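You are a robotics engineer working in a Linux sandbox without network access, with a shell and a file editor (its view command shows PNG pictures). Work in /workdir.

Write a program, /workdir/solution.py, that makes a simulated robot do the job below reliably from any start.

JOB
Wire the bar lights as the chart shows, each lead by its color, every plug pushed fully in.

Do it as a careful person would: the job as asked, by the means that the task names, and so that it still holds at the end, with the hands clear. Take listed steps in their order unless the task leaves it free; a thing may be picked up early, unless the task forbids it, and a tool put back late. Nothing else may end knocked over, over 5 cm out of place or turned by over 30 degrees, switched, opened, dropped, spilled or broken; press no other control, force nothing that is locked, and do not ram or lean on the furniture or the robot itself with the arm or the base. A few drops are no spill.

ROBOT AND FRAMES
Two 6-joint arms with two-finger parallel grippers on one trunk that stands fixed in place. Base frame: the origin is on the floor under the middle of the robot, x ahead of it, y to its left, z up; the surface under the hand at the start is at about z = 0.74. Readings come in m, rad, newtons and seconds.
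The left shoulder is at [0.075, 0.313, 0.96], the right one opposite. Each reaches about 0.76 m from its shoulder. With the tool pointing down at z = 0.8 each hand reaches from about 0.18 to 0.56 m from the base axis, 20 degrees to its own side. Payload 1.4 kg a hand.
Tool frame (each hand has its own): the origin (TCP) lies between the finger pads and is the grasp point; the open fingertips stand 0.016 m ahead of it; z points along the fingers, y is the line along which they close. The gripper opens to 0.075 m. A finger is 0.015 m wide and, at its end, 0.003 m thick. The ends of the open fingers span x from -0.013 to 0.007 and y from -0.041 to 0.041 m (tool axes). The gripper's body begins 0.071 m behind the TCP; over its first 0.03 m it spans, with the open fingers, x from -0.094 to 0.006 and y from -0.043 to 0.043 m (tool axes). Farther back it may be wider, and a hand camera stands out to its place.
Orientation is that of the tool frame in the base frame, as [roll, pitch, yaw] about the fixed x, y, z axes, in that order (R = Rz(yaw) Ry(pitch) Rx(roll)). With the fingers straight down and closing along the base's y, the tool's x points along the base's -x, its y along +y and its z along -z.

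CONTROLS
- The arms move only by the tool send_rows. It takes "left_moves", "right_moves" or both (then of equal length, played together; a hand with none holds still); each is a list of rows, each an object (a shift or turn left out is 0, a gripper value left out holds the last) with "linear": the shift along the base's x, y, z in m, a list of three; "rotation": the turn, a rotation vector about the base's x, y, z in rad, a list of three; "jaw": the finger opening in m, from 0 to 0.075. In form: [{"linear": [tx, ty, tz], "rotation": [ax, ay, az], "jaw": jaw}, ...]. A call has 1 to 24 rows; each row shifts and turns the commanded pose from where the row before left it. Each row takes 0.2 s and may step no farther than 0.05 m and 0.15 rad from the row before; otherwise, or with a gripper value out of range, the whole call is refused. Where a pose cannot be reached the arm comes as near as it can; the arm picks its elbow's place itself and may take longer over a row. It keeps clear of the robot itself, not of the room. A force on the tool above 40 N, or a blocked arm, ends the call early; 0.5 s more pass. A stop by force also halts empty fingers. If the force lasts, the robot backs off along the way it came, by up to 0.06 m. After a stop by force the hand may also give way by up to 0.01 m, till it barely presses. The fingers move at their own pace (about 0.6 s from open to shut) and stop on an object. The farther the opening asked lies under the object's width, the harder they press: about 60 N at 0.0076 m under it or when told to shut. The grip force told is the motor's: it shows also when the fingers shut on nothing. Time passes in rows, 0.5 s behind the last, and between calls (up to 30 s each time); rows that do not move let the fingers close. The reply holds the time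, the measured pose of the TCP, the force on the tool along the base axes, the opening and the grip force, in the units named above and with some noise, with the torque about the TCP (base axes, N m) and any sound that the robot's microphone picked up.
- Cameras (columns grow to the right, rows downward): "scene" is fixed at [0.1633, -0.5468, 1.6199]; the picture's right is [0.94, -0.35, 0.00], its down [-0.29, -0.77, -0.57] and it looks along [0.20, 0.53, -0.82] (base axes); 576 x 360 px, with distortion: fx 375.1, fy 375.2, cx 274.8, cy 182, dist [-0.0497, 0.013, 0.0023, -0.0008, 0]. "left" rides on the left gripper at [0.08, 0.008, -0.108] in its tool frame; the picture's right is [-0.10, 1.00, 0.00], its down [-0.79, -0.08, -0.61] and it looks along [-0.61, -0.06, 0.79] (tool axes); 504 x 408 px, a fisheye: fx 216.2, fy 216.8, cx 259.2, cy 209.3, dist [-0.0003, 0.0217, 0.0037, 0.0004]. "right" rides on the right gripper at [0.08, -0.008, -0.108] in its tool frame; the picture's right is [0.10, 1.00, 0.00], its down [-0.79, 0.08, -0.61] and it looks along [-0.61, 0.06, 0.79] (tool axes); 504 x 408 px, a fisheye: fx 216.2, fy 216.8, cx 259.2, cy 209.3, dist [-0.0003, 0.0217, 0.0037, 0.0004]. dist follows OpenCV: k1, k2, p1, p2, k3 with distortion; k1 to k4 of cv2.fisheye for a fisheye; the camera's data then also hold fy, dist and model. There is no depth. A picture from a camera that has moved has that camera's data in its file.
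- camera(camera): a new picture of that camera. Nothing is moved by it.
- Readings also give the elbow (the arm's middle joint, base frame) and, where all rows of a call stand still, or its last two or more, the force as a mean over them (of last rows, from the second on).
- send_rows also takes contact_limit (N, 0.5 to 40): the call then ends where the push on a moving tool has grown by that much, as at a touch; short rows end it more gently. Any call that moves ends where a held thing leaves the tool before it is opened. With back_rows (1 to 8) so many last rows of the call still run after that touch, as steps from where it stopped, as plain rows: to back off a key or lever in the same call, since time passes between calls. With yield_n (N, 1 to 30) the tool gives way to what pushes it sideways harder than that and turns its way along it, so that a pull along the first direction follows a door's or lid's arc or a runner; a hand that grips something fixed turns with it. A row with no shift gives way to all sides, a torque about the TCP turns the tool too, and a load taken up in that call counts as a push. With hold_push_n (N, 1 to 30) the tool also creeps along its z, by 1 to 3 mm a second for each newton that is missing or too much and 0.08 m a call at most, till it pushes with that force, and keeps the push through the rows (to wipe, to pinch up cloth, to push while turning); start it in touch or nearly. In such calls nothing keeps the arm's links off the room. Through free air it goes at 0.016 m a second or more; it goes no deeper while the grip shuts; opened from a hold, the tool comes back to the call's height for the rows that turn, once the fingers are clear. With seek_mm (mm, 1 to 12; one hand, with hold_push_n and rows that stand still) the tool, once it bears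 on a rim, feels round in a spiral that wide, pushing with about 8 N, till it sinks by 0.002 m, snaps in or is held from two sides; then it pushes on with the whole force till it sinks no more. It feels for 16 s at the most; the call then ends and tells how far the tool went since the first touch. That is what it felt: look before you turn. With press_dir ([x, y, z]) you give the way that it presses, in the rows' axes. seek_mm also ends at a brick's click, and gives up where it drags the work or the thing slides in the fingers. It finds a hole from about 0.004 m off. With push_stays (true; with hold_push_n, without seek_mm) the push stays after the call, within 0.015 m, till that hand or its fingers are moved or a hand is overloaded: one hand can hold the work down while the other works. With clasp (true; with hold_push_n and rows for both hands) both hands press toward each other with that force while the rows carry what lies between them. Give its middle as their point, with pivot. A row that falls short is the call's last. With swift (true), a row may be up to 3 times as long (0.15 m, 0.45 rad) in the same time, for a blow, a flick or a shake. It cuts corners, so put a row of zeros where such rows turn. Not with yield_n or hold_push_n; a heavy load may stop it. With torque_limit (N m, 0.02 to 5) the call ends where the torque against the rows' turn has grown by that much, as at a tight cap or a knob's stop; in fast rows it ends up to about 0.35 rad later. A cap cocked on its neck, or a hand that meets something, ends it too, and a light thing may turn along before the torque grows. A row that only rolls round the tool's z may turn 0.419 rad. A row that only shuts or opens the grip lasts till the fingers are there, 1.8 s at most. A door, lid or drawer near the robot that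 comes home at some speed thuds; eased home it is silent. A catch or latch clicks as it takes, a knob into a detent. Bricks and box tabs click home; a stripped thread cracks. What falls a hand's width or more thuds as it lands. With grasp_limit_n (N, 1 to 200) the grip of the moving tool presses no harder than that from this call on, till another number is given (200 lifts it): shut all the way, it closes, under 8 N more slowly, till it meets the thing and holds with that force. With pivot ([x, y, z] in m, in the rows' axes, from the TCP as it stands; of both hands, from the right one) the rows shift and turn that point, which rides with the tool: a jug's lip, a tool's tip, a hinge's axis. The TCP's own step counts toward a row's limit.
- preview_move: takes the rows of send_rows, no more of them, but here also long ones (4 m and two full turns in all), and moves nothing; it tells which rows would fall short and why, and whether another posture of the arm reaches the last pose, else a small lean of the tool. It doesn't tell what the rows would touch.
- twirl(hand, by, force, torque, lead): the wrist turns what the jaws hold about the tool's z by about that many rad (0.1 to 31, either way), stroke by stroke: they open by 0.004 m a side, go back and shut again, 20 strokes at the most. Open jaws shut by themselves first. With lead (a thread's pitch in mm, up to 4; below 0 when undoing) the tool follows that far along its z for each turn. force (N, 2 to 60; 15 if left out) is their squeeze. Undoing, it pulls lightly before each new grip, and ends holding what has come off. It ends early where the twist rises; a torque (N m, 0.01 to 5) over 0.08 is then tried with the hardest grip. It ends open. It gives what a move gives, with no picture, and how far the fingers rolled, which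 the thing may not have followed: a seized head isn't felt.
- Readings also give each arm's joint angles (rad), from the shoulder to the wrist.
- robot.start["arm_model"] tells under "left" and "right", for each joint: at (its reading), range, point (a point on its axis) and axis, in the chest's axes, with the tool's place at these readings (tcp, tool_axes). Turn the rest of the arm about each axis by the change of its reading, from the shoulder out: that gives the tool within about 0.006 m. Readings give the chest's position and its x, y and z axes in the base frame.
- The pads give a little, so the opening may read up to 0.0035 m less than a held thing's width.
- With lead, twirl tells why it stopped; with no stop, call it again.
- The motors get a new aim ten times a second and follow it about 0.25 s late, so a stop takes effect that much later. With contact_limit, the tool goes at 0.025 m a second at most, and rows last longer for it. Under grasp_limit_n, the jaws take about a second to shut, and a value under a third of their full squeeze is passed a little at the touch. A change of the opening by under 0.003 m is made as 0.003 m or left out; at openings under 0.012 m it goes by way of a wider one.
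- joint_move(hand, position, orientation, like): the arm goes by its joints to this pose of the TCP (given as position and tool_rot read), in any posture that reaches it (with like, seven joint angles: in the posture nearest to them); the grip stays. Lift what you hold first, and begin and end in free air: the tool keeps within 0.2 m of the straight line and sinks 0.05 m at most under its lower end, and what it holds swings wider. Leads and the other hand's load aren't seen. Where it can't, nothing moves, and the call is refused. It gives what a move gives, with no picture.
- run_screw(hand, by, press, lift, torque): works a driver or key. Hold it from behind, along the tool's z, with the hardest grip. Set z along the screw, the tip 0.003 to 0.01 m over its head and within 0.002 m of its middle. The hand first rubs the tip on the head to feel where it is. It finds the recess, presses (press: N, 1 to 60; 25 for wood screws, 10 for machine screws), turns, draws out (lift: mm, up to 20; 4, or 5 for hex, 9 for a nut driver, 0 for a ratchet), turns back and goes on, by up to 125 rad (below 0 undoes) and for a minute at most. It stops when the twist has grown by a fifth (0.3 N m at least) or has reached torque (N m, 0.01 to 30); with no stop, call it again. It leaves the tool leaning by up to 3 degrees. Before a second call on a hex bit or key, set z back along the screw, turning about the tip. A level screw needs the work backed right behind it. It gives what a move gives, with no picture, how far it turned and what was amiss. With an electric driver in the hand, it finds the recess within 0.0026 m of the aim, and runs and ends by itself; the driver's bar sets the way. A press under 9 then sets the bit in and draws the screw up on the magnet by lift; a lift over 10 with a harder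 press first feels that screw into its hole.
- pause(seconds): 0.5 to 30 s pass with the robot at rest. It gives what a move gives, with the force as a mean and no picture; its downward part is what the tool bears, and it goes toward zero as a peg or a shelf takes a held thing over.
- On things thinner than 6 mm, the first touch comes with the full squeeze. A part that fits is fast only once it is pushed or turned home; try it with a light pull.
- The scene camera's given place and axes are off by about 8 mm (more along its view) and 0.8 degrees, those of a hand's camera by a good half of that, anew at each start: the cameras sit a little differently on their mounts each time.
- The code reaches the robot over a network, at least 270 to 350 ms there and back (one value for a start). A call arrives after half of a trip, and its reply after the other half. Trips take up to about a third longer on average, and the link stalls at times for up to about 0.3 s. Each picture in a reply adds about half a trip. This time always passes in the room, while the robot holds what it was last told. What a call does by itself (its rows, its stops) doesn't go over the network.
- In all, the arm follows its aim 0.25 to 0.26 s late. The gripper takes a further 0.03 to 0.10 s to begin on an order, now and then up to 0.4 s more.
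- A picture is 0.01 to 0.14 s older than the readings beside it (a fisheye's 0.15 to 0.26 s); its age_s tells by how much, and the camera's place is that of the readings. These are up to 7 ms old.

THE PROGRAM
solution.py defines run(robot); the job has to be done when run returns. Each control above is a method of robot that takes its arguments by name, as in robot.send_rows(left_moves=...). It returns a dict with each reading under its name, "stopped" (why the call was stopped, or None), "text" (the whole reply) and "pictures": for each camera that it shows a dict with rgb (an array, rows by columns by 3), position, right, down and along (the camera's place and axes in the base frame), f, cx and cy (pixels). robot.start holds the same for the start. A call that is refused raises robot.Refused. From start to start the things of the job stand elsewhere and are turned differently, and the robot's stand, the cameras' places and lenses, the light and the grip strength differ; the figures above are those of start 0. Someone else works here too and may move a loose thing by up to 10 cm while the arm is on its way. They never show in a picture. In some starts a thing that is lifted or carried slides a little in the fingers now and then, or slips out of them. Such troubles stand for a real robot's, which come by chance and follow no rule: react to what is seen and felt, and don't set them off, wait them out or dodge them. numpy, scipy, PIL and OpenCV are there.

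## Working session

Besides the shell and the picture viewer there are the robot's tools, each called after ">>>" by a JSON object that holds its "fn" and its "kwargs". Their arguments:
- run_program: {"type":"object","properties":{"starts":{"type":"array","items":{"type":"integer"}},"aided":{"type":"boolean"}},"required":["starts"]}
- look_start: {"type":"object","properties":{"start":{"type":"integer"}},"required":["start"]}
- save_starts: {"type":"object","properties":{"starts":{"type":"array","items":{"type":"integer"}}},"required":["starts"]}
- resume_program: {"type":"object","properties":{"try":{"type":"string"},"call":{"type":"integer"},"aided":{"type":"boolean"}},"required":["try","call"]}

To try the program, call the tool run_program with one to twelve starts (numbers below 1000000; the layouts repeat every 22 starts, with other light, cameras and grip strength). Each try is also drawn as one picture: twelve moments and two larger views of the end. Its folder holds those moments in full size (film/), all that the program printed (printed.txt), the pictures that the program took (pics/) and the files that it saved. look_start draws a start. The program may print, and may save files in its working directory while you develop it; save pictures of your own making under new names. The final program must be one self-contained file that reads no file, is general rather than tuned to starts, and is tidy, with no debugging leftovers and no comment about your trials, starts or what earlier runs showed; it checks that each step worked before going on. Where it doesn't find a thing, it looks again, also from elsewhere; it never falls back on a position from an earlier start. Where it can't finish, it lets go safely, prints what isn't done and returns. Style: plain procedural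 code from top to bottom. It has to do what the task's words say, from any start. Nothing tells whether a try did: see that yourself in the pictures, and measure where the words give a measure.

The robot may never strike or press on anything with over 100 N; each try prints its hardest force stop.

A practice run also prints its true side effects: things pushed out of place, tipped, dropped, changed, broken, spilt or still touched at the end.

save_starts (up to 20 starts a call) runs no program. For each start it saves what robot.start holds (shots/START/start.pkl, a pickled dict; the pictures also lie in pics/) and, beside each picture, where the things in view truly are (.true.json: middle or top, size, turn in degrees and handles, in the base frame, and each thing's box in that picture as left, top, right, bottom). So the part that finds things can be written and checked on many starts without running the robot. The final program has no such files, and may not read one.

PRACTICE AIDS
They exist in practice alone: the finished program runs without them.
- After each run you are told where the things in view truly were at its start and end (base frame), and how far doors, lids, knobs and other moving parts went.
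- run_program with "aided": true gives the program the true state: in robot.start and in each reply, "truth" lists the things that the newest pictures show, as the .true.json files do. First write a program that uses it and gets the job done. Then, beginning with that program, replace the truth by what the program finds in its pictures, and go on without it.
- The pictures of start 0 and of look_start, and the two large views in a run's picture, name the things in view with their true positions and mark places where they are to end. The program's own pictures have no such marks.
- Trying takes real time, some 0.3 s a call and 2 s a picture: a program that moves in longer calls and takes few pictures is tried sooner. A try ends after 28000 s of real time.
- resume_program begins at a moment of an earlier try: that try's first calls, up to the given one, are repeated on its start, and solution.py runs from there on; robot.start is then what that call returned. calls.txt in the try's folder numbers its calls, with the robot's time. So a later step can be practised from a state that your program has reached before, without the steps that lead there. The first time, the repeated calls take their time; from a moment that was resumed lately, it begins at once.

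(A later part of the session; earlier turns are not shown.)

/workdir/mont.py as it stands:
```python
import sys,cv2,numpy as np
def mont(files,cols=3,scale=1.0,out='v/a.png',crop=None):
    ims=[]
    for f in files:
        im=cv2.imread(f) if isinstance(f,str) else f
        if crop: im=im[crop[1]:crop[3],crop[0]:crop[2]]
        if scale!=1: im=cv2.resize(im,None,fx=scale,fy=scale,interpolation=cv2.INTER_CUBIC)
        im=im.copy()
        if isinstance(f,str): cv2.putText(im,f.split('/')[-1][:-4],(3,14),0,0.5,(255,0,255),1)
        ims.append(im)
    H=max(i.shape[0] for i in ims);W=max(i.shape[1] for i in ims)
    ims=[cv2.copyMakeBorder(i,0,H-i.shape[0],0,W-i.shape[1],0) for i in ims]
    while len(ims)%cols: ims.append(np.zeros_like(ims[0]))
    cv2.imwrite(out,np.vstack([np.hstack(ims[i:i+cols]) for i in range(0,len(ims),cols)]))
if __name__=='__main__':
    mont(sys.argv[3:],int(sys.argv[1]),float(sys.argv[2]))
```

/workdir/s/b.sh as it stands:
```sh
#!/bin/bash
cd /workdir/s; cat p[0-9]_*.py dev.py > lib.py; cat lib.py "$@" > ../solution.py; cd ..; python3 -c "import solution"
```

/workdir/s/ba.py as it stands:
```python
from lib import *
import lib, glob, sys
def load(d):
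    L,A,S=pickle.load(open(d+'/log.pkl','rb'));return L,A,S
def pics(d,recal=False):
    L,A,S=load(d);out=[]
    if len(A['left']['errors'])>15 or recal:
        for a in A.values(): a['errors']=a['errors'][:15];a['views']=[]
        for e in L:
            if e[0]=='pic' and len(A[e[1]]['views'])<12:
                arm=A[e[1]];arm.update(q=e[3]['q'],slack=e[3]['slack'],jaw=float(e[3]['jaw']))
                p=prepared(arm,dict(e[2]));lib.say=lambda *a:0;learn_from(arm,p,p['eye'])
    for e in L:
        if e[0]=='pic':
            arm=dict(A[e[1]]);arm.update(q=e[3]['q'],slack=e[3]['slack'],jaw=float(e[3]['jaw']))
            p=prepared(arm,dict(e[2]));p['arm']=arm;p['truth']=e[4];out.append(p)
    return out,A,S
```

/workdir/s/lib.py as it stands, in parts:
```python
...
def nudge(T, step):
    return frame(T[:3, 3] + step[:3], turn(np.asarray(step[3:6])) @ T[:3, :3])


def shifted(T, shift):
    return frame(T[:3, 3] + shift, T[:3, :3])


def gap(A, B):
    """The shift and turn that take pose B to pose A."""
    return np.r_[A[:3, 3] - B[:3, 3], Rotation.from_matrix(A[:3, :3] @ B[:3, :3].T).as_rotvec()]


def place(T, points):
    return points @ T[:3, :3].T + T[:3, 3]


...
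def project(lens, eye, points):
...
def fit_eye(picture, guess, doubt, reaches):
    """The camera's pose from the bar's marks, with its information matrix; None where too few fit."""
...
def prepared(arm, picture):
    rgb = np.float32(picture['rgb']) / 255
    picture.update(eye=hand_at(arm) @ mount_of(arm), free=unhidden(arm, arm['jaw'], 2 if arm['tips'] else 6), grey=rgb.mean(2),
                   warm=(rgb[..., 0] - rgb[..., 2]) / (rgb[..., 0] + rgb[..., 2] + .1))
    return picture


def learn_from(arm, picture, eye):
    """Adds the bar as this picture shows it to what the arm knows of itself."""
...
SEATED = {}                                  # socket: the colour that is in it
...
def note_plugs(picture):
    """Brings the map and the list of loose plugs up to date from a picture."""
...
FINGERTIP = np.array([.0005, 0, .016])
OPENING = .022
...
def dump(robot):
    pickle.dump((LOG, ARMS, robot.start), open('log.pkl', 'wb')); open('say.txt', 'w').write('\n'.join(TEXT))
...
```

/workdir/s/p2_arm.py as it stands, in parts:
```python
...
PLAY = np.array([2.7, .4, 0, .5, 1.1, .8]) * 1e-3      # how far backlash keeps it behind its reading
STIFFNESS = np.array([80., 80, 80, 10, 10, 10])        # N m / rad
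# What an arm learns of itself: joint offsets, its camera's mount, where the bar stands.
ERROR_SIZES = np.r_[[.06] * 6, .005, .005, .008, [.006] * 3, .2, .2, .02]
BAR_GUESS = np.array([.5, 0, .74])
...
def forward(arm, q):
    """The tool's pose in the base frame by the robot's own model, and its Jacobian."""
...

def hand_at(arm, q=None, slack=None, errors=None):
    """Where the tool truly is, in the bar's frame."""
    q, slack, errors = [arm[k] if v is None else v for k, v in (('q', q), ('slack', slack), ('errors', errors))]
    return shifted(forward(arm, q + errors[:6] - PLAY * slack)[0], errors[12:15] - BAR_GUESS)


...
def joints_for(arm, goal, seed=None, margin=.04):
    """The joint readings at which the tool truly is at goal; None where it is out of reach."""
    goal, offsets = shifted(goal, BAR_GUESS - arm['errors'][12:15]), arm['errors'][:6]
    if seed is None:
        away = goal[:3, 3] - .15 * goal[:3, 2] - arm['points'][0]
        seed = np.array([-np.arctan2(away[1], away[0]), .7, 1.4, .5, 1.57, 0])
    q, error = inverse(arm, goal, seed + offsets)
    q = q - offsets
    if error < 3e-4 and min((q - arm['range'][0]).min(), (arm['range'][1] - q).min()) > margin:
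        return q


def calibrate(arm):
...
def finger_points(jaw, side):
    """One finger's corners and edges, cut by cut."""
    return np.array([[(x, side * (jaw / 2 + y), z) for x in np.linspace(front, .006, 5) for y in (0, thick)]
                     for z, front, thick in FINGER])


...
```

>>> {"fn": "run_program", "kwargs": {"starts": [0,1], "aided": true}}

```text
start 0: the program ran to its end; ended at 843 s after 356 calls; force stops 0; side effects: none; picture: runs/025_start0/film.png
truly, at the start (base frame, m): black lead middle [0.344, 0.192, 0.743]; black plug middle [0.345, 0.384, 0.746], turned -31.0 degrees; black plug middle [0.343, 0.001, 0.746], turned -9.0 degrees; yellow lead middle [0.41, 0.105, 0.743]; yellow plug middle [0.4, 0.296, 0.746], turned -36.0 degrees; yellow plug middle [0.421, -0.087, 0.746], turned -55.0 degrees; green lead middle [0.568, 0.192, 0.744]; green plug middle [0.572, 0.383, 0.746], turned -104.0 degrees; green plug middle [0.592, 0.002, 0.746], turned -80.0 degrees; red lead middle [0.577, 0.119, 0.743]; red plug middle [0.581, 0.308, 0.746], turned -172.0 degrees; red plug middle [0.544, -0.069, 0.746], turned 7.0 degrees; blue lead middle [0.618, 0.089, 0.743]; blue plug middle [0.619, 0.28, 0.746], turned 13.0 degrees; blue plug middle [0.618, -0.103, 0.746], turned 11.0 degrees; brown mailer left front ear middle [0.327, -0.493, 0.741], turned to -0.0 degrees (shut 90.0, open 0.0)
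truly, at the end (base frame, m): black lead middle [0.35, 0.29, 0.751]; black plug middle [0.452, 0.335, 0.765], turned 57.0 degrees; black plug middle [0.451, 0.258, 0.764], turned -167.0 degrees; yellow lead middle [0.35, 0.179, 0.752]; yellow plug middle [0.451, 0.218, 0.765], turned -3.0 degrees; yellow plug middle [0.452, 0.156, 0.765], turned -137.0 degrees; green lead middle [0.568, 0.192, 0.744]; green plug middle [0.592, 0.002, 0.746], turned -80.0 degrees; red lead middle [0.577, 0.119, 0.743]; red plug middle [0.544, -0.069, 0.746], turned 7.0 degrees; blue lead middle [0.359, 0.016, 0.752]; blue plug middle [0.451, 0.048, 0.764], turned -90.0 degrees; blue plug middle [0.411, 0.07, 0.752], turned -13.0 degrees; main breaker middle [0.35, 0.57, 0.774], turned -90.0 degrees; red breaker middle [0.46, 0.48, 0.774], turned -90.0 degrees; wiring chart middle [0.744, 0.08, 0.873], turned -90.0 degrees
truly, parts that move: brown mailer left front ear turns from 90 (shut) to 0 (open) degrees: -0 at the start, -0 to -0 on the way, -0 at the end; brown mailer left inner wall turns from 90 (shut) to 0 (open) degrees: 0 at the start, 0 to 0 on the way, 0 at the end
seated 5 takes 9 pushes 18

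start 1: the program ran to its end; ended at 498 s after 225 calls; force stops 0; side effects: none; picture: runs/025_start1/film.png
truly, at the start (base frame, m): black lead middle [0.407, 0.138, 0.743]; black plug middle [0.469, 0.32, 0.746], turned 37.0 degrees; black plug middle [0.354, -0.046, 0.746], turned 9.0 degrees; yellow lead middle [0.348, -0.023, 0.743]; yellow plug middle [0.319, 0.166, 0.746], turned 22.0 degrees; yellow plug middle [0.383, -0.211, 0.746], turned 98.0 degrees; green lead middle [0.549, -0.008, 0.743]; green plug middle [0.55, 0.184, 0.746], turned 13.0 degrees; green plug middle [0.55, -0.199, 0.746], turned 14.0 degrees; red lead middle [0.566, -0.127, 0.743]; red plug middle [0.566, 0.064, 0.746], turned -32.0 degrees; red plug middle [0.566, -0.319, 0.746], turned -26.0 degrees; blue lead middle [0.619, -0.001, 0.743]; blue plug middle [0.62, 0.191, 0.746], turned -53.0 degrees; blue plug middle [0.619, -0.192, 0.746], turned -18.0 degrees; main breaker middle [0.35, 0.47, 0.774], turned -90.0 degrees
truly, at the end (base frame, m): black lead middle [0.369, 0.242, 0.745]; black plug middle [0.451, 0.158, 0.764], turned -168.0 degrees; yellow lead middle [0.349, 0.085, 0.751]; yellow plug middle [0.451, 0.118, 0.764], turned 0.0 degrees; yellow plug middle [0.451, 0.056, 0.764], turned 174.0 degrees; green lead middle [0.549, -0.008, 0.743]; green plug middle [0.55, 0.184, 0.746], turned 13.0 degrees; green plug middle [0.55, -0.199, 0.746], turned 14.0 degrees; red lead middle [0.566, -0.127, 0.743]; red plug middle [0.566, 0.064, 0.746], turned -32.0 degrees; red plug middle [0.566, -0.319, 0.746], turned -26.0 degrees; blue lead middle [0.619, -0.001, 0.743]; blue plug middle [0.62, 0.191, 0.746], turned -53.0 degrees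; blue plug middle [0.619, -0.192, 0.746], turned -18.0 degrees; hinge carton middle [0.585, -0.51, 0.753], turned 6.0 degrees; main breaker middle [0.35, 0.47, 0.774], turned -90.0 degrees
truly, parts that move: brown mailer left front ear turns from 90 (shut) to 0 (open) degrees: -0 at the start, -0 to -0 on the way, -0 at the end; brown mailer left inner wall turns from 90 (shut) to 0 (open) degrees: 0 at the start, 0 to 0 on the way, 0 at the end
seated 3 takes 3 pushes 12
```

```bash
cd /workdir; for s in 0 1; do tail -n +50 runs/025_start$s/say.txt | grep -v '^  pic' | sed 's/np.float64//g; s/array//g' | cut -c1-200; echo; done
```

```text
== yellow [([-64. , 216.9]), ([ -43.1, -166.7])] [((0.6), 'left', (0, 30, 0)), ((1.9), 'left', (0, 30, 0))] 55
down [1.1 0.1 0.2] -0.003
shut [-1.2 -0.1 -0. ] 0.011
view [-0.1  0.4 -2.4  0.1 -0.8 -0.1] 40
touch [0. 0. 9.] [-10.5   0.3   9.3] [-0.5 -0.   6.5] [1.4 0.2 7.2] [-4.3 -0.3  0.4]
touch [0. 0. 0.] [-3.7 -0.1 -0.5] [-2.   0.4 -1.7] [ 2.1  0.2 -0.8] [-3.7  0.  -0.1]
push 18 [ 4.7  0.4 -1.4] [-7.   1.   0.3] [-0.1  0.1 -0.2]
  ! 178.0 stopped in row 15 (left hand): the arm was blocked; the commanded pose is now the measured one ['heard: snap']
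push 24 [ 7.   0.1 -0.9] [ 1.4  0.7 -2. ] [-0.3 -0.1 -0.1]
eased [ 6.2  0.9 -1.6] [2.6 0.  3.1]
open [-10.6   4.3 -10.2]
== yellow [([ -46.8, -170.1])] [((2.0), 'left', (0, 30, 0))] 82
down [-1.9  0.7  1.8] -0.003
shut [-3.6 -0.2  1.4] 0.011
view [-0.   0.4 -1.5  0.  -0.4  0. ] 40
touch [0. 0. 9.] [-8.  -0.2  9.3] [ 1.4 -0.4  9.1] [ 3.2 -0.2  9.7] [-10.5   2.    2.6]
touch [0. 0. 0.] [-4.1 -0.  -0.4] [-1.5 -0.6 -0.6] [ 1.7 -0.4 -0.2] [-7.5  2.6  1.2]
touch [0.  0.  2.5] [-3.4  0.4  2.6] [-1.  -1.1  1.3] [ 1.  -0.4  0.5] [-2.6 -0.3 -2.2]
touch [ 0.   0.  -2.5] [-4.5 -0.4 -3.1] [-2.  -0.1 -5.6] [-0.3  0.1 -5.5] [-8.   0.1  1.4]
touch [0.  2.5 0. ] [-3.5  1.8  0.1] [-1.4  2.3  0.2] [ 1.6 -0.1  0.2] [-3.9 -0.4  0.3]
touch [ 0.  -2.5  0. ] [-4.  -2.6  0.2] [-1.3 -2.2 -1.8] [ 2.  -0.8  0.1] [-4.8  0.4  0.8]
  ! 273.2 None ['heard: snap']
push 18 [ 8.5 -0.6 -0.7] [-7.8  1.9  1.5] [ 0.4 -0.8  0.1]
eased [ 7.5  0.1 -0.8] [-1.8  0.7  0.3]
open [ 7.4  0.1 -0.8]
== black [([-119.8,  304.3]), ([-122.7,  -79.6])] [((0.4), 'left', (0, 30, 0)), ((2.1), 'left', (0, 30, 0))] 132
down [-1.1  0.2  0.7] -0.003
shut [-4.6  0.3  0.6] 0.011
view [-0.6 -0.5 -2.   0.2 -0.8  0. ] 26
touch [0. 0. 9.] [-8.7 -0.5 10.4] [ 2.1 -0.1  7.2] [ 3.6 -0.1  7.6] [-6.1 -1.3 -0.1]
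touch [0. 0. 0.] [-3.8  0.8  0.1] [-1.1 -0.3 -0.6] [ 2.6 -0.2  0. ] [-9.  -0.7  1.6]
  ! 329.9 None ['heard: snap']
push 18 [ 9.2  0.4 -0.1] [-2.8  0.7 -2. ] [-0.  -0.8 -0. ]
eased [ 7.8 -0.3 -0.8] [-0.8 -0.2  0.2]
open [ 7.8 -0.4 -0.7]
== black [([-122.8,  -62.9])] [((1.9), 'left', (0, 30, 0))] 159
down [-1.  -0.9  2.2] -0.003
shut [-2.  -1.2  2.1] 0.011
view [-0.2  0.2 -0.8  0.  -0.4 -0. ] 32
touch [0. 0. 9.] [-9.7  0.4  9.2] [2.  1.1 7.5] [6.  1.6 9.5] [-4.2 -0.4 -0.4]
touch [0. 0. 0.] [-2.4 -0.6  1.2] [-1.9 -0.3 -2.3] [ 2.6  0.3 -0.7] [-6.2 -0.2 -1.1]
  ! 387.2 None ['heard: snap']
push 18 [ 8.7  0.3 -1.1] [-4.9 -0.8  0.2] [ 0.1 -0.8 -0. ]
eased [ 7.4 -0.2 -1.3] [ 0.4 -1.4  0.9]
open [ 7.5 -0.2 -1.3]
== blue [([ 155.2, -183.3]), ([153.7, 200.5])] [((5.3), 'right', (1, 24, 10)), ((6.2), 'left', (0, 30, -15))] 188
down [1.9 1.  0.7] -0.003
shut [8.  2.3 2.7] 0.0107
over [129.6  14.7 507.9] [ -90. -360.  420.] [-72.7 -25. ] [-0.5  0.8]
== blue [([ -76.9, -267.2]), ([-75.3, -29.2])] [((0.2), 'left', (0, 38, 0)), ((0.2), 'right', (0, 24, 0))] 208
== blue [([-80. , -12.8]), ([ -76.9, -267.2])] [((0.7), 'right', (0, 24, -5)), ((0.2), 'left', (0, 38, 0))] 212
down [ 0.9 -0.7  3.4] -0.003
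shut [ 1.1 -1.   3.4] 0.0107
view [ 0.7  1.2  0.2 -0.1  0.2 -0.1] 35
touch [0. 0. 9.] [-10.6   0.6   6.9] [ 1.8 -0.1  8.3] [ 8.8 -2.5 12.6] [-4.3  0.2  1.2]
touch [0. 0. 0.] [-4.4  0.2  0. ] [-1.2  1.6 -3.6] [ 0.1  1.3 -3.4] [-8.1  1.   0.4]
touch [0.  0.  2.5] [-3.5  0.2  1.7] [-0.7  0.8  2.9] [ 1.1 -0.1  3.5] [-5.5  0.1 -1.1]
touch [ 0.   0.  -2.5] [-4.8  0.4 -2.6] [-1.3 -0.6 -5.4] [ 0.4 -0.8 -5.3] [-6.5  1.3  1.7]
touch [0.  2.5 0. ] [-2.8  2.1  1.3] [-1.1  2.3 -0.6] [0.6 2.1 0. ] [-8.   1.1  1.4]
touch [ 0.  -2.5  0. ] [-3.8 -2.  -0.1] [-0.8 -0.4  0.9] [ 1.9 -1.1  1.6] [-5.4  0.8  1.5]
push 18 [ 5.3 -0.8  1.4] [-5.6  1.5  0.7] [-0.  -0.4  0.7]
  ! 574.2 None ['heard: snap']
push 24 [ 9.  -0.8  1.2] [-5.   0.7  1.6] [-0.2 -1.   0.6]
eased [ 8.1 -0.2  0.9] [-2.   1.6 -1.1]
open [ 8.5 -0.1  1.2]
== blue [([-71. ,  16.3])] [((4.3), 'left', (0, 30, 0))] 267
down [-0.2 -0.4  1.4] -0.003
shut [-3.5 -0.2  1.1] 0.011
rest [-101.1   11.9] [0.4 0.9]
== blue [([-124. ,   -9.4])] [((2.1), 'right', (0, 30, 0))] 279
down [2.3 2.8 3.9] -0.003
shut [2.7 2.6 2.5] 0.0038
== blue [([-140.1,  -31.1])] [((5.9), 'left', (0, 30, 0))] 291
down [1.9 1.5 5.6] -0.003
shut [1.2 2.  5.5] 0.0116
rest [-47.8  -1.3] [0.3 1. ]
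== blue [([-50.3, -11.3])] [((2.0), 'right', (0, 30, 0))] 305
== blue [([-55.2, -13.1])] [((2.0), 'right', (0, 30, 0))] 321
== blue [([-54.8, -17.1])] [((2.0), 'right', (0, 30, 0))] 344
== blue [([-52.8,  -9.5])] [((2.1), 'right', (0, 30, 0))] 350
== blue [([-54.2,  -9.3])] [((2.1), 'right', (0, 30, 0))] 355
== blue [([-52.3,  -8.9])] [((2.1), 'right', (0, 30, 0))] 359
FAILED blue

view [-0.9  0.1 -0.5 -0.1 -0.1 -0. ] 45
errors [ -8.8  21.5   0.4  13.3 -25.6 -76.8   1.2   2.3   0.5  -3.7   2.7  -0.5  43.1  19.9   7.2]
== yellow [([-147. ,  187.1]), ([ -81.2, -192. ])] [((0.4), 'right', (0, 30, 0)), ((2.1), 'left', (0, 30, 0))] 56
down [-3.6 -2.4  3.5] -0.003
shut [-1.5  1.8  3.6] 0.0109
view [ 0.   0.7 -2.5 -0.2 -0.3 -0.1] 33
touch [0. 0. 9.] [-8.8  0.   9.2] [ 3.4  0.9 10.6] [ 7.8 -0.  11.2] [-6.8 -3.7  0.2]
touch [0. 0. 0.] [-4.4  0.2 -1.2] [-1.6 -0.3 -3. ] [ 1.7 -1.7 -0.2] [-4.7  0.5  0.4]
touch [0.  0.  2.5] [-4.9  0.9  0.9] [-1.7  3.4  5. ] [0.6 2.6 5.6] [-7.6 -1.5  1.2]
touch [ 0.   0.  -2.5] [-3.9  0.3 -2. ] [-1.6  3.1  2.3] [0.4 2.  2.7] [-8.9 -4.   1.4]
touch [0.  2.5 0. ] [-3.7  5.   1.1] [-1.7  0.7 -4.4] [-0.  -0.6 -3.9] [-9.5 -6.7 -0.1]
touch [ 0.  -2.5  0. ] [-4.5 -2.1  0.5] [-1.7 -1.1 -0.6] [ 2.2 -1.9  0.1] [-4.4  1.7  2.1]
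push 18 [ 5.2 -1.8 -0.2] [-4.3  1.   1.3] [-0.2 -0.2  0.4]
  ! 231.5 None ['heard: snap']
push 24 [ 8.6 -1.9  0.2] [-1.1  1.7  0.3] [ 0.1 -0.7 -0.1]
eased [ 8.5 -2.1 -0.1] [1.1 2.3 1.5]
open [ 8.4 -2.1 -0.2]
== yellow [([ -89.3, -173.2])] [((2.0), 'left', (0, 30, 0))] 117
down [-2.   1.7  1.7] -0.003
shut [-3.5  1.7  1.6] 0.0112
view [ 0.1  0.2 -1.7 -0.  -0.4 -0.1] 39
touch [0. 0. 9.] [-11.1   1.6   7.5] [1.5 0.  8.6] [ 3.1 -0.2  8.7] [-6.9  1.2  2. ]
touch [0. 0. 0.] [-4.7  0.2 -0.7] [-1.4  2.3 -3.8] [ 0.3  2.1 -3.1] [-7.4  1.2  0.4]
touch [0.  0.  2.5] [-3.7 -0.7  2.9] [-1.6 -1.3  2.8] [ 0.  -1.8  2.2] [-8.5  1.4  0.8]
touch [ 0.   0.  -2.5] [-3.7 -0.4 -2.6] [-1.2  0.2 -1.9] [ 2.3  0.1 -1.2] [-5.7 -0.3  1.2]
push 18 [ 5.   0.2 -1.5] [-6.7  1.2  1.8] [ 0.1 -0.2 -0. ]
  ! 323.4 None ['heard: snap']
push 24 [ 8.3 -0.2 -1.3] [-4.  -0.1  1.6] [-0.2 -0.9  0.1]
eased [ 7.7  0.4 -1.8] [-2.2  0.3  0. ]
open [ 7.8  0.4 -1.7]
== black [([-110.2,  -29.6]), ([  3.5, 340.1])] [((1.7), 'left', (0, 30, 0)), ((3.2), 'left', (0, 30, 0))] 161
down [ 0.1 -0.8  1.6] -0.003
shut [-3.9  0.4  1.2] 0.0112
view [ 0.2  0.1 -1.7 -0.  -0.6 -0.1] 33
touch [0. 0. 9.] [-8.8  0.4  9.4] [2.5 0.3 8.8] [ 4.9 -0.2  9.4] [-7.9  1.   0.3]
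touch [0. 0. 0.] [-4.8  0.3 -0.5] [-1.7 -0.2 -1.9] [ 1.8  0.1 -1.3] [-7.  -0.1  1.3]
  ! 382.9 None ['heard: snap']
push 18 [ 8.6 -0.3 -1.2] [-4.4  0.5  0.1] [ 0.2 -0.8 -0.1]
eased [ 7.8 -0.1 -1.6] [-1.7  0.7 -0.5]
open [ 7.8 -0.1 -1.5]
== black [([  6.7, 367.7])] [((4.8), 'left', (0, 38, 15))] 190
== black [([  7.1, 367.6])] [((4.7), 'left', (0, 38, 15))] 194
== black [] [] 228
FAILED black
```

View /workdir/runs/025_start0/film.png

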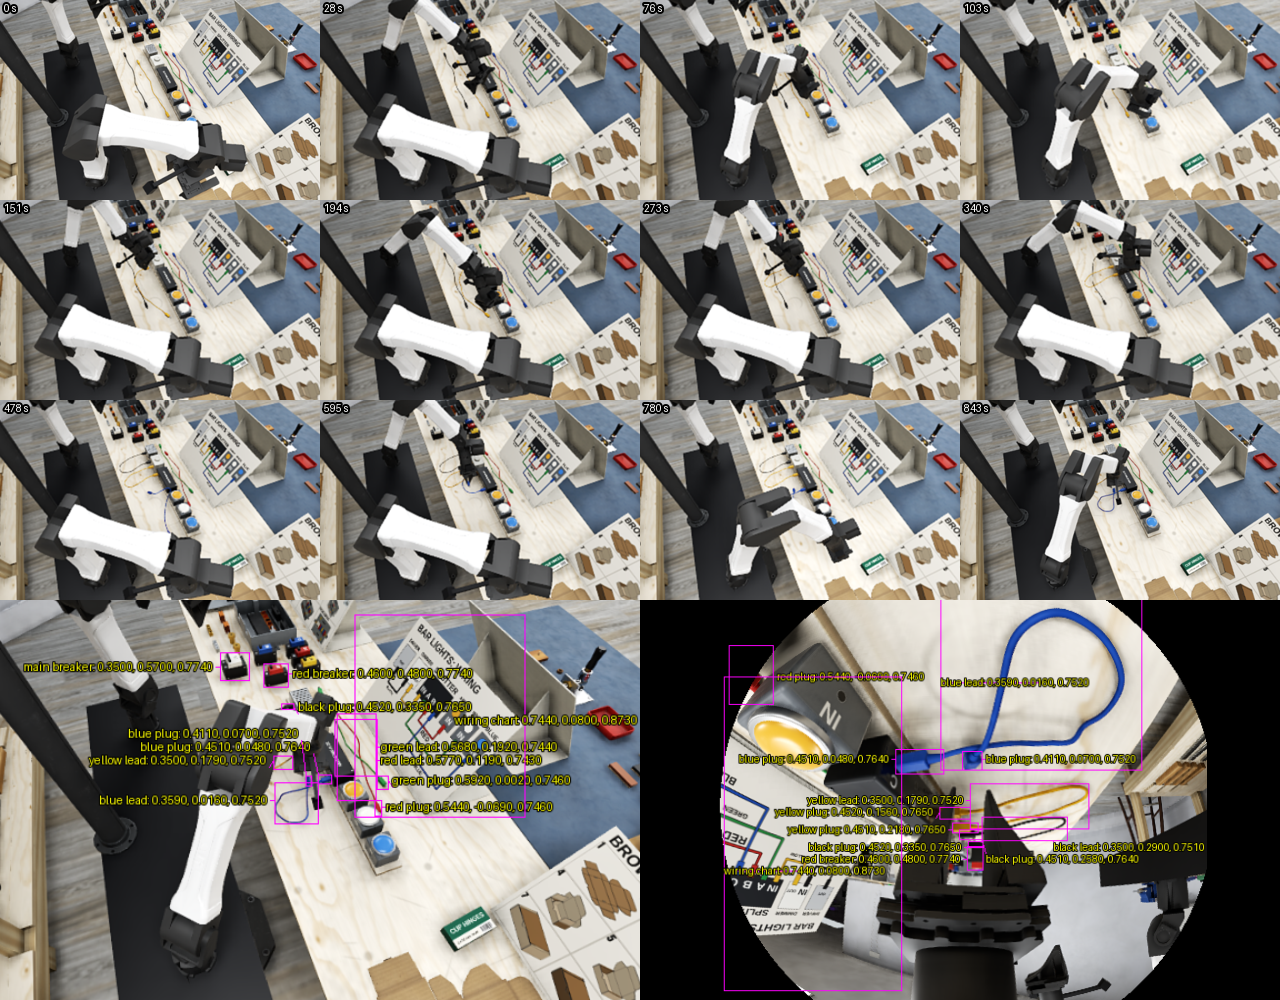

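```bash
cd /workdir; ls runs/025_start0/pics | grep png | tail -n +42 | tr '\n' ' '; grep -n -A70 '== blue' runs/025_start0/say.txt | grep 'pic' | tr '\n' ';' | cut -c1-900
```

```text
192_left.png 200_left.png 217_left.png 221_right.png 224_right.png 241_right.png 243_right.png 245_right.png 247_right.png 252_left.png 263_left.png 305_left.png 307_left.png 318_left.png 321_right.png 331_right.png 334_left.png 344_left.png 346_left.png 349_right.png 351_right.png 355_left.png 358_right.png 361_left.png 363_left.png 366_right.png 369_right.png 372_left.png 375_right.png 378_left.png 382_right.png 385_left.png 388_left.png 391_right.png 394_right.png 398_right.png 400_right.png 402_right.png 404_right.png 406_right.png 114-  pic 42 call 187 right;118-  pic 43 call 202 right;119-  pic 44 call 204 right;121-  pic 45 call 206 right;122-  pic 46 call 208 right;124-  pic 47 call 212 left;127-  pic 48 call 222 left;140-  pic 49 call 262 left;142-  pic 50 call 264 left;146-  pic 51 call 274 left;148-  pic 52 call 277 right;151-  pic 53 call 286 right;153-  pic 54 call 289 left;157-  pic 55 call 298 left;158-  pic 56 call 300 left;160-  pic 57 call 303 right;161-  pic 58 call 305 right;162-  pic 59 call 308 left;163-  pic 60 call 311 right;164-  pic 61 call 314 left;165-  pic 62 call 316 left;167-  pic 63 call 319 right;168-  pic 64 call 321 right;169-  pic 65 call 324 left;170-  pic 66 call 327 right;171-  pic 67 call 330 left;172-  pic 68 call 333 right;173-  pic 69 call 336 left;174-  pic 70 call 339 left;176-  pic 71 call 342 right;177-  pic 72 call 345 right;179-  pic 73 call 348 right;180-  pic 74 call 3
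```

```bash
cd /workdir/runs/025_start0/pics; python3 ../../../mont.py 4 0.85 224_right.png 241_right.png 243_right.png 252_left.png 305_left.png 307_left.png 318_left.png 321_right.png 331_right.png 334_left.png 344_left.png 349_right.png 2>&1; mkdir -p v; cd /workdir; python3 mont.py 4 0.85 $(for n in 224_right 241_right 243_right 252_left 305_left 307_left 318_left 321_right 331_right 334_left 344_left 349_right; do echo runs/025_start0/pics/$n.png; done)
```

```text
(no output)
```

View /workdir/v/a.png

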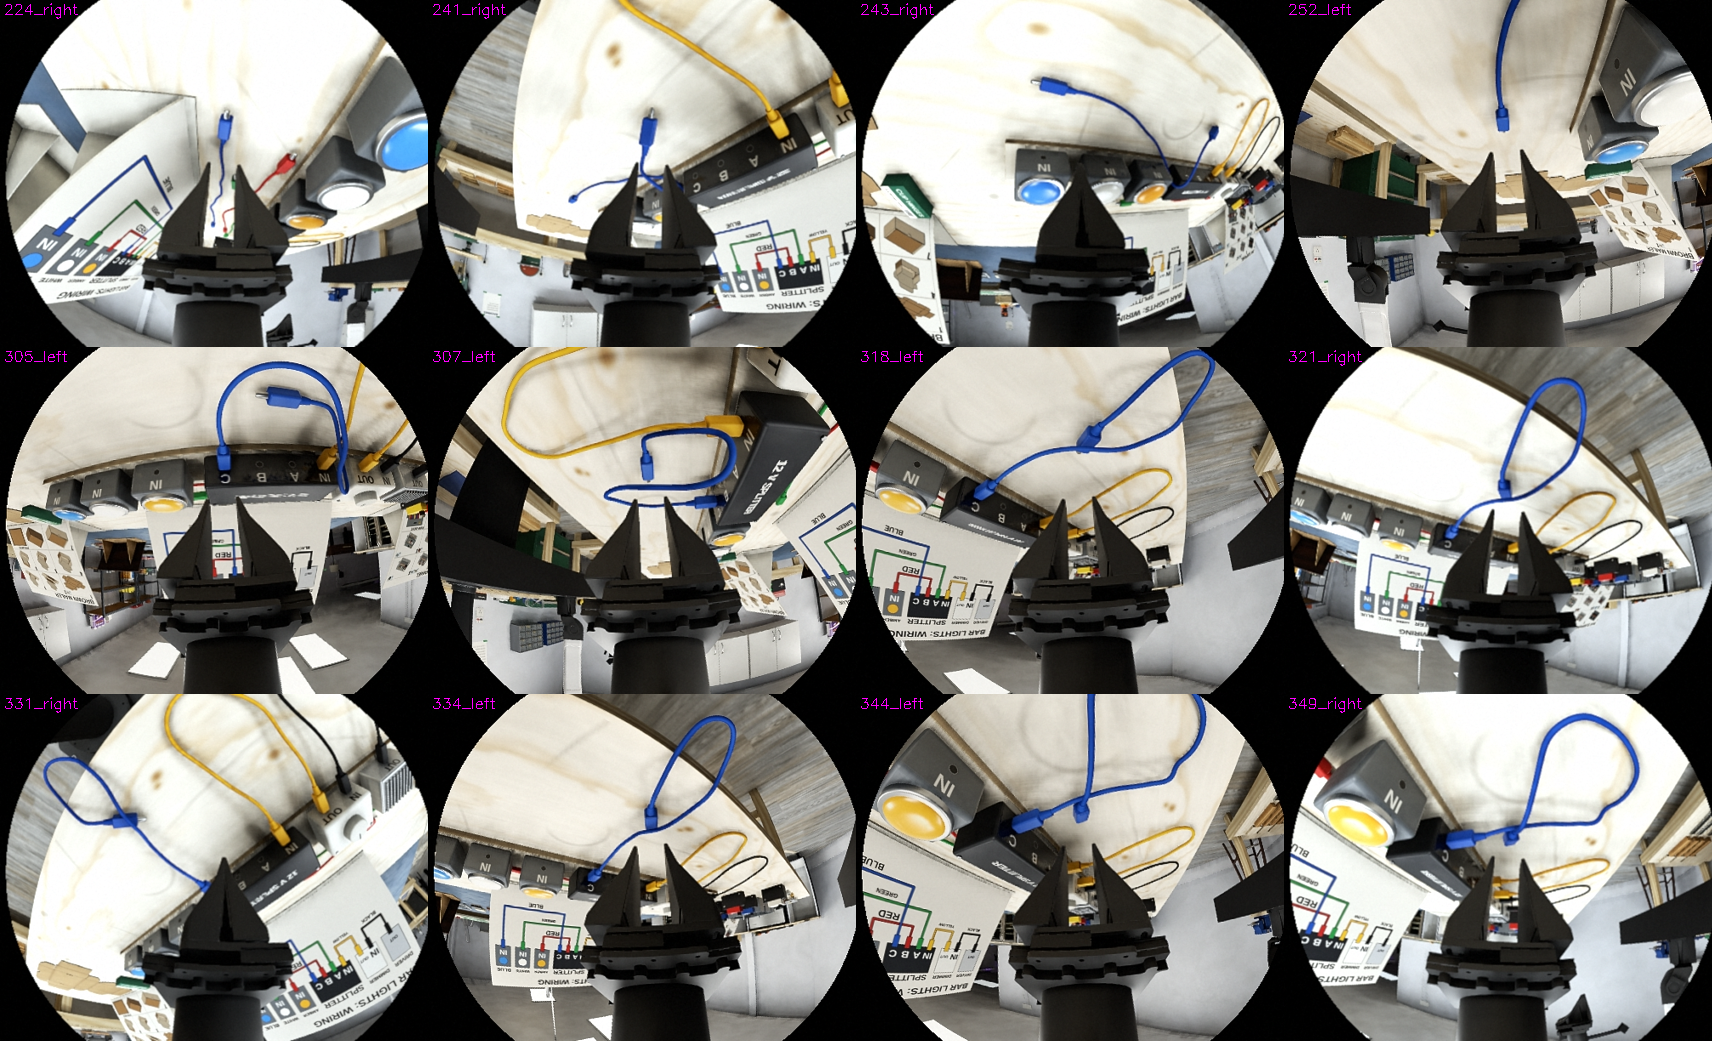

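```bash
cd /workdir/s; rm -rf ../runs/025_start0/pics/v; ls ../runs; cat > t12.py <<'E'
from ba import *
import lib
lib.say=lambda *a:0
out=[]
for d in sorted(glob.glob('../runs/019_*'))+sorted(glob.glob('../runs/025_*')):
    L,A,S=load(d)
    for n,a in A.items(): a['errors']=a['errors'][:15]
    if '019' in d:
        for a in A.values(): a['views']=[]
        for e in L:
            if e[0]=='pic' and len(A[e[1]]['views'])<12:
                arm=A[e[1]];arm.update(q=e[3]['q'],slack=e[3]['slack'],jaw=float(e[3]['jaw']))
                p=prepared(arm,dict(e[2]));learn_from(arm,p,p['eye'])
    V={n:[] for n in A}
    for e in L:
        if e[0]=='pic':
            arm=dict(A[e[1]]);arm.update(q=e[3]['q'],slack=e[3]['slack'],jaw=float(e[3]['jaw']))
            p=prepared(arm,dict(e[2]))
            fit=fit_eye(p,p['eye'],np.array([.02]*3+[.06]*3),(8,4,2.5))
            if fit: V[e[1]].append((arm['q'],arm['slack'],fit[0],fit[1],arm['jaw']))
    for n,a in A.items():
        a=dict(a);a['lens']={k:v for k,v in a['lens'].items() if k!='rgb'};a['all']=V[n];a['run']=d;out.append(a);print(d,n,len(V[n]))
pickle.dump(out,open('views.pkl','wb'))
E
python3 t12.py
```

```text
002_start1
004_start0
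005_start0
005_start22
006_start15
006_start25
006_start3
006_start7
007_start0
007_start15
008_start0
009_start0
010_start0
011_start0
012_start0
013_start0
014_start0
015_start0
016_start0
017_start0
018_start0
019_start1
019_start15
019_start2
019_start4
019_start5
019_start9
020_start1
020_start15
021_start0
021_start1
022_start0
022_start1
023_start0
024_start0
025_start0
025_start1
../runs/019_start1 left 15
../runs/019_start1 right 16
../runs/019_start15 left 16
../runs/019_start15 right 16
../runs/019_start2 left 16
../runs/019_start2 right 14
../runs/019_start4 left 17
../runs/019_start4 right 15
../runs/019_start5 left 15
../runs/019_start5 right 16
../runs/019_start9 left 16
../runs/019_start9 right 15
../runs/025_start0 left 31
../runs/025_start0 right 27
../runs/025_start1 left 19
../runs/025_start1 right 18
```

```bash
cd /workdir/s; cat > t13.py <<'E'
from ba import *
np.set_printoptions(precision=2)
D=pickle.load(open('views.pkl','rb'))
def levers(arm,q):
    T,J=forward(arm,q); r=T[:3,:3]@np.array([0,0,-.12])
    return J[2]+np.cross(J[3:].T,r)[:,2]
for a in D:
    a['v']=[]
    for q,s,eye,I,jaw in a['all']:
        cover=2*np.linalg.inv(I+np.eye(6))+np.diag([.0004]*3+[.002]*3)**2
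        a['v'].append((q,s,eye,np.linalg.cholesky(np.linalg.inv(cover)).T,levers(a,q)))
NS=13
def res(a,x,g):
    e=x*ERROR_SIZES; m=nudge(a['mount'],e[6:12]); out=[x]
    for q,s,eye,W,lv in a['v']:
        out.append(W@gap(eye,hand_at(a,q-g[:6]*lv*.01-g[6:12]*s*1e-3,s,e)@m))
    out+=[(project(a['lens'],m,p+[0,0,g[12]*1e-3])-uv)/[.4,1] for p,uv in a['tips']]
    return np.concatenate(out)
def solve(free):
    g=np.zeros(NS);X=[a['errors']/ERROR_SIZES for a in D]
    for it in range(4):
        H=np.eye(len(free))*1e-2;b=np.zeros(len(free));tot=0;keep=[]
        for a,x in zip(D,X):
            r=res(a,x,g);Jx=np.stack([(res(a,x+e,g)-r)/1e-4 for e in np.eye(15)*1e-4],1)
            Jg=np.stack([(res(a,x,g+np.eye(NS)[k]*1e-3)-r)/1e-3 for k in free],1) if free else np.zeros((len(r),0))
            w=1/np.sqrt(1+(r/2.5)**2);tot+=(r*r*w).sum()
            Ai=np.linalg.inv(Jx.T@(w[:,None]*Jx));B=Jx.T@(w[:,None]*Jg);c=Jx.T@(w*r)
            H+=Jg.T@(w[:,None]*Jg)-B.T@Ai@B;b+=Jg.T@(w*r)-B.T@Ai@c;keep.append((Ai,B,c))
        dg=-np.linalg.solve(H,b) if free else np.zeros(0)
        g[free]+=dg;X=[x-Ai@(c+B@dg) for x,(Ai,B,c) in zip(X,keep)]
    print(free,tot,g,np.sqrt(np.diag(np.linalg.inv(H))) if free else '')
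    print(' mean',np.mean(X,0)*ERROR_SIZES*1e3,'\n std',np.std(X,0)*ERROR_SIZES*1e3)
    return X,g
solve([]);X,g=solve([1,2,3,4,5,6,7,8,9,10,11,12])
E
python3 t13.py
```

```text
[] 877.5271779885883 [0. 0. 0. 0. 0. 0. 0. 0. 0. 0. 0. 0. 0.] 
 mean [ -0.6   20.24  -3.74  -7.67  -0.1  -15.82   0.65   0.12  -2.25   0.12  -1.68  -0.38  23.61  -6.25   6.76] 
 std [ 6.15  6.24  5.88 46.14 21.72 44.19  4.67  2.66  6.13  3.82  2.3   2.04 25.62 33.84  2.78]
[1, 2, 3, 4, 5, 6, 7, 8, 9, 10, 11, 12] 715.4748318136376 [ 0.    1.77 -1.03  7.77 10.99  0.59  0.01  0.04 -0.01 -0.05  0.15 -0.    0.39] [0.33 0.5  0.81 1.5  2.41 0.08 0.09 0.11 0.16 0.15 0.15 0.28]
 mean [ -0.71   8.86  -1.33  -5.89  -0.47 -16.11   0.86   0.11  -1.64   0.07   0.54  -0.37  23.53  -6.14   5.82] 
 std [ 6.18  6.24  6.22 45.51 21.63 43.82  4.74  2.66  6.05  3.55  2.59  2.11 25.67 33.85  2.67]
```

```bash
cd /workdir/s; python3 - <<'E'
s=open('t13.py').read()
s=s.replace("D=pickle.load","LAY=pickle.load(open('lay.pkl','rb'));print({round(LAY[k][0][2],4) for k in LAY})\nERROR_SIZES[:]=np.r_[.007,.007,.007,.045,.045,.045,.004,.004,.006,.004,.004,.004,.2,.2,.003]\nD=pickle.load")
s=s.replace("    return J[2]+np.cross(J[3:].T,r)[:,2]","    lv=J[2]+np.cross(J[3:].T,r)[:,2]; lv[0]=lv[1]-lv[2]; lv[5]=(J[2]+np.cross(J[3:].T,T[:3,:3]@np.array([.05,0,-.12]))[:,2])[5]\n    return lv")
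s=s.replace("q-g[:6]*lv*.01-","q-np.r_[0,g[0]*lv[0]+g[1]*lv[1],g[2:6]*lv[2:6]]*.01-")
s=s.replace("    return X,g","    xy=np.array([(x*ERROR_SIZES)[12:15]-BAR_GUESS+LAY[int(a['run'].split('start')[1])%22][0] for a,x in zip(D,X)])*1e3;print(' bar',xy.mean(0),xy.std(0))\n    return X,g")
s=s.replace("solve([]);X,g=solve([1,2,3,4,5,6,7,8,9,10,11,12])","solve([0,1,2,3,4,5,12]);X,g=solve([1,2,3,4,12])")
open('t13.py','w').write(s)
E
python3 t13.py
```

```text
{np.float64(0.74)}
[0, 1, 2, 3, 4, 5, 12] 827.2862975563058 [ 0.13  2.53 -1.77  7.91 10.12  0.1   0.    0.    0.    0.    0.    0.   -0.04] [0.63 0.53 0.57 0.75 1.44 1.13 0.27]
 mean [ -0.67   2.06   1.24  -3.82  -0.41 -16.55   0.7    0.12  -2.02   0.06   0.69  -0.22  23.77  -6.1    4.18] 
 std [ 5.94  5.06  5.02 45.3  21.42 43.87  4.73  2.72  6.04  3.12  2.49  1.24 25.69 33.82  2.31]
 bar [ 1.27 -1.1   4.18] [11.38  3.08  2.31]
[1, 2, 3, 4, 12] 827.3348755168662 [ 0.    2.63 -1.85  7.93 10.13  0.    0.    0.    0.    0.    0.    0.   -0.05] [0.2  0.39 0.73 1.42 0.27]
 mean [ -0.68   1.95   1.33  -3.79  -0.42 -16.55   0.69   0.12  -2.02   0.07   0.7   -0.23  23.75  -6.1    4.19] 
 std [ 5.94  5.06  5.03 45.31 21.42 43.87  4.73  2.72  6.04  3.12  2.49  1.24 25.7  33.82  2.31]
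 bar [ 1.25 -1.1   4.19] [11.38  3.08  2.31]
```

```bash
cd /workdir/s; python3 - <<'E'
s=open('p2_arm.py').read()
s=s.replace('''STIFFNESS = np''','''SAG = np.array([0, 26, -18, 79, 100, 0]) * 1e-3        # how far it bends unread, per m of the hand's lever
STIFFNESS = np''')
s=s.replace("ERROR_SIZES = np.r_[[.06] * 6, .005, .005, .008, [.006] * 3, .2, .2, .02]","ERROR_SIZES = np.r_[[.009] * 3, [.06] * 3, .005, .005, .008, [.005] * 3, .2, .2, .02]")
s=s.replace('''def hand_at(''','''def sag(T, J):
    """How far the hand's weight bends each joint."""
    lever = -.12 * T[:3, 2]
    return -SAG * (J[2] + J[3] * lever[1] - J[4] * lever[0])


def hand_at(''')
s=s.replace("    return shifted(forward(arm, q + errors[:6] - PLAY * slack)[0], errors[12:15] - BAR_GUESS)","    T, J = forward(arm, q + errors[:6] - PLAY * slack)\n    return shifted(nudge(T, J @ sag(T, J)), errors[12:15] - BAR_GUESS)")
s=s.replace("    q = q - offsets\n","    q = q - offsets - sag(*forward(arm, q))\n")
open('p2_arm.py','w').write(s)
E
./b.sh; cat > t14.py <<'E'
from ba import *
for d in sys.argv[1:]:
  L,A,S=load('../runs/'+d)
  for a in A.values(): a['views']=a['views'][:12];calibrate(a);calibrate(a);print(a['errors']*1e3)
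  for i,e in enumerate(L[:-1]):
    n=L[i+1]
    if e[0]=='move' and n[0]=='move' and e[3]['jaw']>.02 and n[3]['jaw']<.015 and n[2]['time']-e[2]['time']<2:
      arm=dict(A[e[1]]);arm.update(e[3]);H=hand_at(arm)
      P=place(H,np.concatenate([finger_points(OPENING, side)[0] for side in (-1, 1)]))
      print(e[1],place(H,FINGERTIP)*1e3,round(P[:,2].min()*1e3,1),e[2][e[1]+'_contact_force'])
E
python3 t14.py 025_start0 025_start1
```

```text
[-11.1   7.6  -4.6 -85.3 -47.7  39.2  -0.3  -2.5 -10.1  -1.6  -4.2   0.5  15.9 -74.6   7.6]
[ -2.8  -9.9   4.3  20.8  -6.9 -53.8   9.8  -3.4  -6.   -0.4   0.3   1.5  41.5 -78.9   1.2]
left [-65.4 211.8   0.5] -2.3 [1.2, 0.8, 4.8]
left [ -49.8 -167.5   -0.6] -3.3 [-2.1, 3.0, 5.2]
left [-122.2  301.2    1.9] -0.9 [-1.1, -0.6, 7.5]
left [-126.4  -61.3    2.2] -0.7 [-0.4, 1.2, 6.3]
right [ 154.4 -177.    -1.2] -5.6 [-4.6, -1.1, 0.2]
left [ -77.7 -271.9    0.2] -3.2 [-2.1, 2.3, 2.8]
left [-73.9  17.3   1.4] -1.5 [-0.6, 1.7, 4.9]
right [-118.4  -12.4    3.3] 0.5 [-1.3, -1.2, 6.1]
left [-135.4  -23.8    5.9] 3.0 [-0.5, 0.5, 7.3]
[  2.4   3.2   8.6 -43.4  18.4   0.5  -0.3   0.5  -2.8   1.4   0.6   1.4  28.8  18.1   7.4]
[ -9.1   5.2   3.3  18.3 -25.5 -77.6   1.1   2.4   0.8  -2.8   4.9  -0.4  42.9  20.1   4.7]
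right [-151.2  184.     1.4] -1.5 [-2.1, -5.5, 6.3]
left [ -92.2 -168.5   -1.7] -4.4 [-2.3, 3.0, 4.4]
left [-111.7  -25.7    0.8] -2.0 [-0.1, 0.8, 4.4]
```

```bash
cd /workdir/s; cat > t15.py <<'E'
from ba import *
import lib
LAY=pickle.load(open('lay.pkl','rb'))
for d in sys.argv[1:]:
  L,A,S=load('../runs/'+d); bar=np.array(LAY[int(d.split('start')[1])%22][0])
  for a in A.values(): a['views']=a['views'][:12];calibrate(a);calibrate(a)
  for i,e in enumerate(L[:-1]):
    if e[0]=='pic' and .02<e[3]['jaw']<.03:
      arm=dict(A[e[1]]);arm.update(e[3],jaw=float(e[3]['jaw']));H=hand_at(arm)
      if H[2,3]>.075: continue
      p=prepared(arm,dict(e[2]));SEATED.clear();SEATED.update(e[5]);note_plugs(p)
      for c,pose,mis,share,blur,size in p.get('fits',[]):
        if np.linalg.norm(pose[:2,3]-H[:2,3])<.03:
          tr=min([np.array(t['centre'])-bar for t in e[4] if t['name']==c+' plug'],key=lambda x:np.linalg.norm(x-pose[:3,3]))
          print(e[1],c,pose[:2,3]*1e3,'true-est in plug frame',(pose[:3,:3].T@(tr-pose[:3,3]+[0,-.0011,0]))*1e3,round(mis,2),round(share,2))
E
python3 t15.py 025_start0 025_start1
```

```text
left yellow [-66.3 212.6] true-est in plug frame [ 2.3 -1.3  0. ] 0.16 1.0
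left yellow [ -48.5 -166. ] true-est in plug frame [4.7 0.7 0. ] 0.16 1.0
left black [-120.8  303.4] true-est in plug frame [-0.5 -0.8  0. ] 0.22 1.0
left black [-125.   -61.3] true-est in plug frame [0.9 0.9 0. ] 0.22 1.0
right blue [ 151.6 -188.2] true-est in plug frame [-4.1  1.3  0. ] 0.21 1.0
right blue [-78.5 -26.3] true-est in plug frame [ 7.5 -1.7  8. ] 0.2 1.0
right blue [-77.6 -18.8] true-est in plug frame [ 3.4 -0.   8. ] 0.41 1.0
left blue [ -77.7 -264.5] true-est in plug frame [3.6 0.  0. ] 0.14 1.0
left blue [-73.3  17. ] true-est in plug frame [2.  0.5 0. ] 0.16 1.0
left blue [-125.2  -11.4] true-est in plug frame [-1.5 -3.4  3. ] 0.31 1.0
right blue [-121.7  -15.2] true-est in plug frame [-2.5  2.1  3. ] 0.28 1.0
left blue [-136.6  -25.4] true-est in plug frame [-6.3 -1.1  2. ] 0.28 1.0
left blue [-55.8 -10.1] true-est in plug frame [ 0.1 -2.1  6. ] 0.35 1.0
right blue [-56.8 -14. ] true-est in plug frame [ 4.  -0.6  6. ] 0.39 1.0
right blue [-56.7 -15.8] true-est in plug frame [ 5.4 -0.   6. ] 0.37 1.0
right blue [-56.2 -15.9] true-est in plug frame [5.3 0.1 6. ] 0.36 1.0
right blue [-56.5 -13.5] true-est in plug frame [ 3.4 -0.7  6. ] 0.38 1.0
right blue [-56.4 -14.8] true-est in plug frame [ 4.4 -0.2  6. ] 0.37 1.0
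right yellow [-146.7  184.1] true-est in plug frame [ 0.7 -0.8  0. ] 0.16 1.0
left yellow [ -90.5 -166.7] true-est in plug frame [ 5.6 -0.1  0. ] 0.16 1.0
left black [-111.4  -24.6] true-est in plug frame [2.3 1.  0. ] 0.22 1.0
left black [ -6.6 367.9] true-est in plug frame [-14.4   3.4   0. ] 0.61 0.96
left black [ -7.3 368.4] true-est in plug frame [-15.1   3.7   0. ] 0.61 0.93
```

```bash
cd /workdir/s; python3 - <<'E'
from ba import *
sys.path.append('..'); from mont import mont
ims=[]
for d in ('025_start0','025_start1'):
    L,A,S=load('../runs/'+d)
    for i,e in enumerate(L):
        if e[0]=='held':
            im=L[i-1][2]['rgb'][150:240,225:295,::-1]
            if e[1]=='black': im=np.uint8(255*(im/255.)**.5)
            ims.append(np.ascontiguousarray(im))
mont(ims,4,5.5,'../v/a.png')
E
```

```text
(no output)
```

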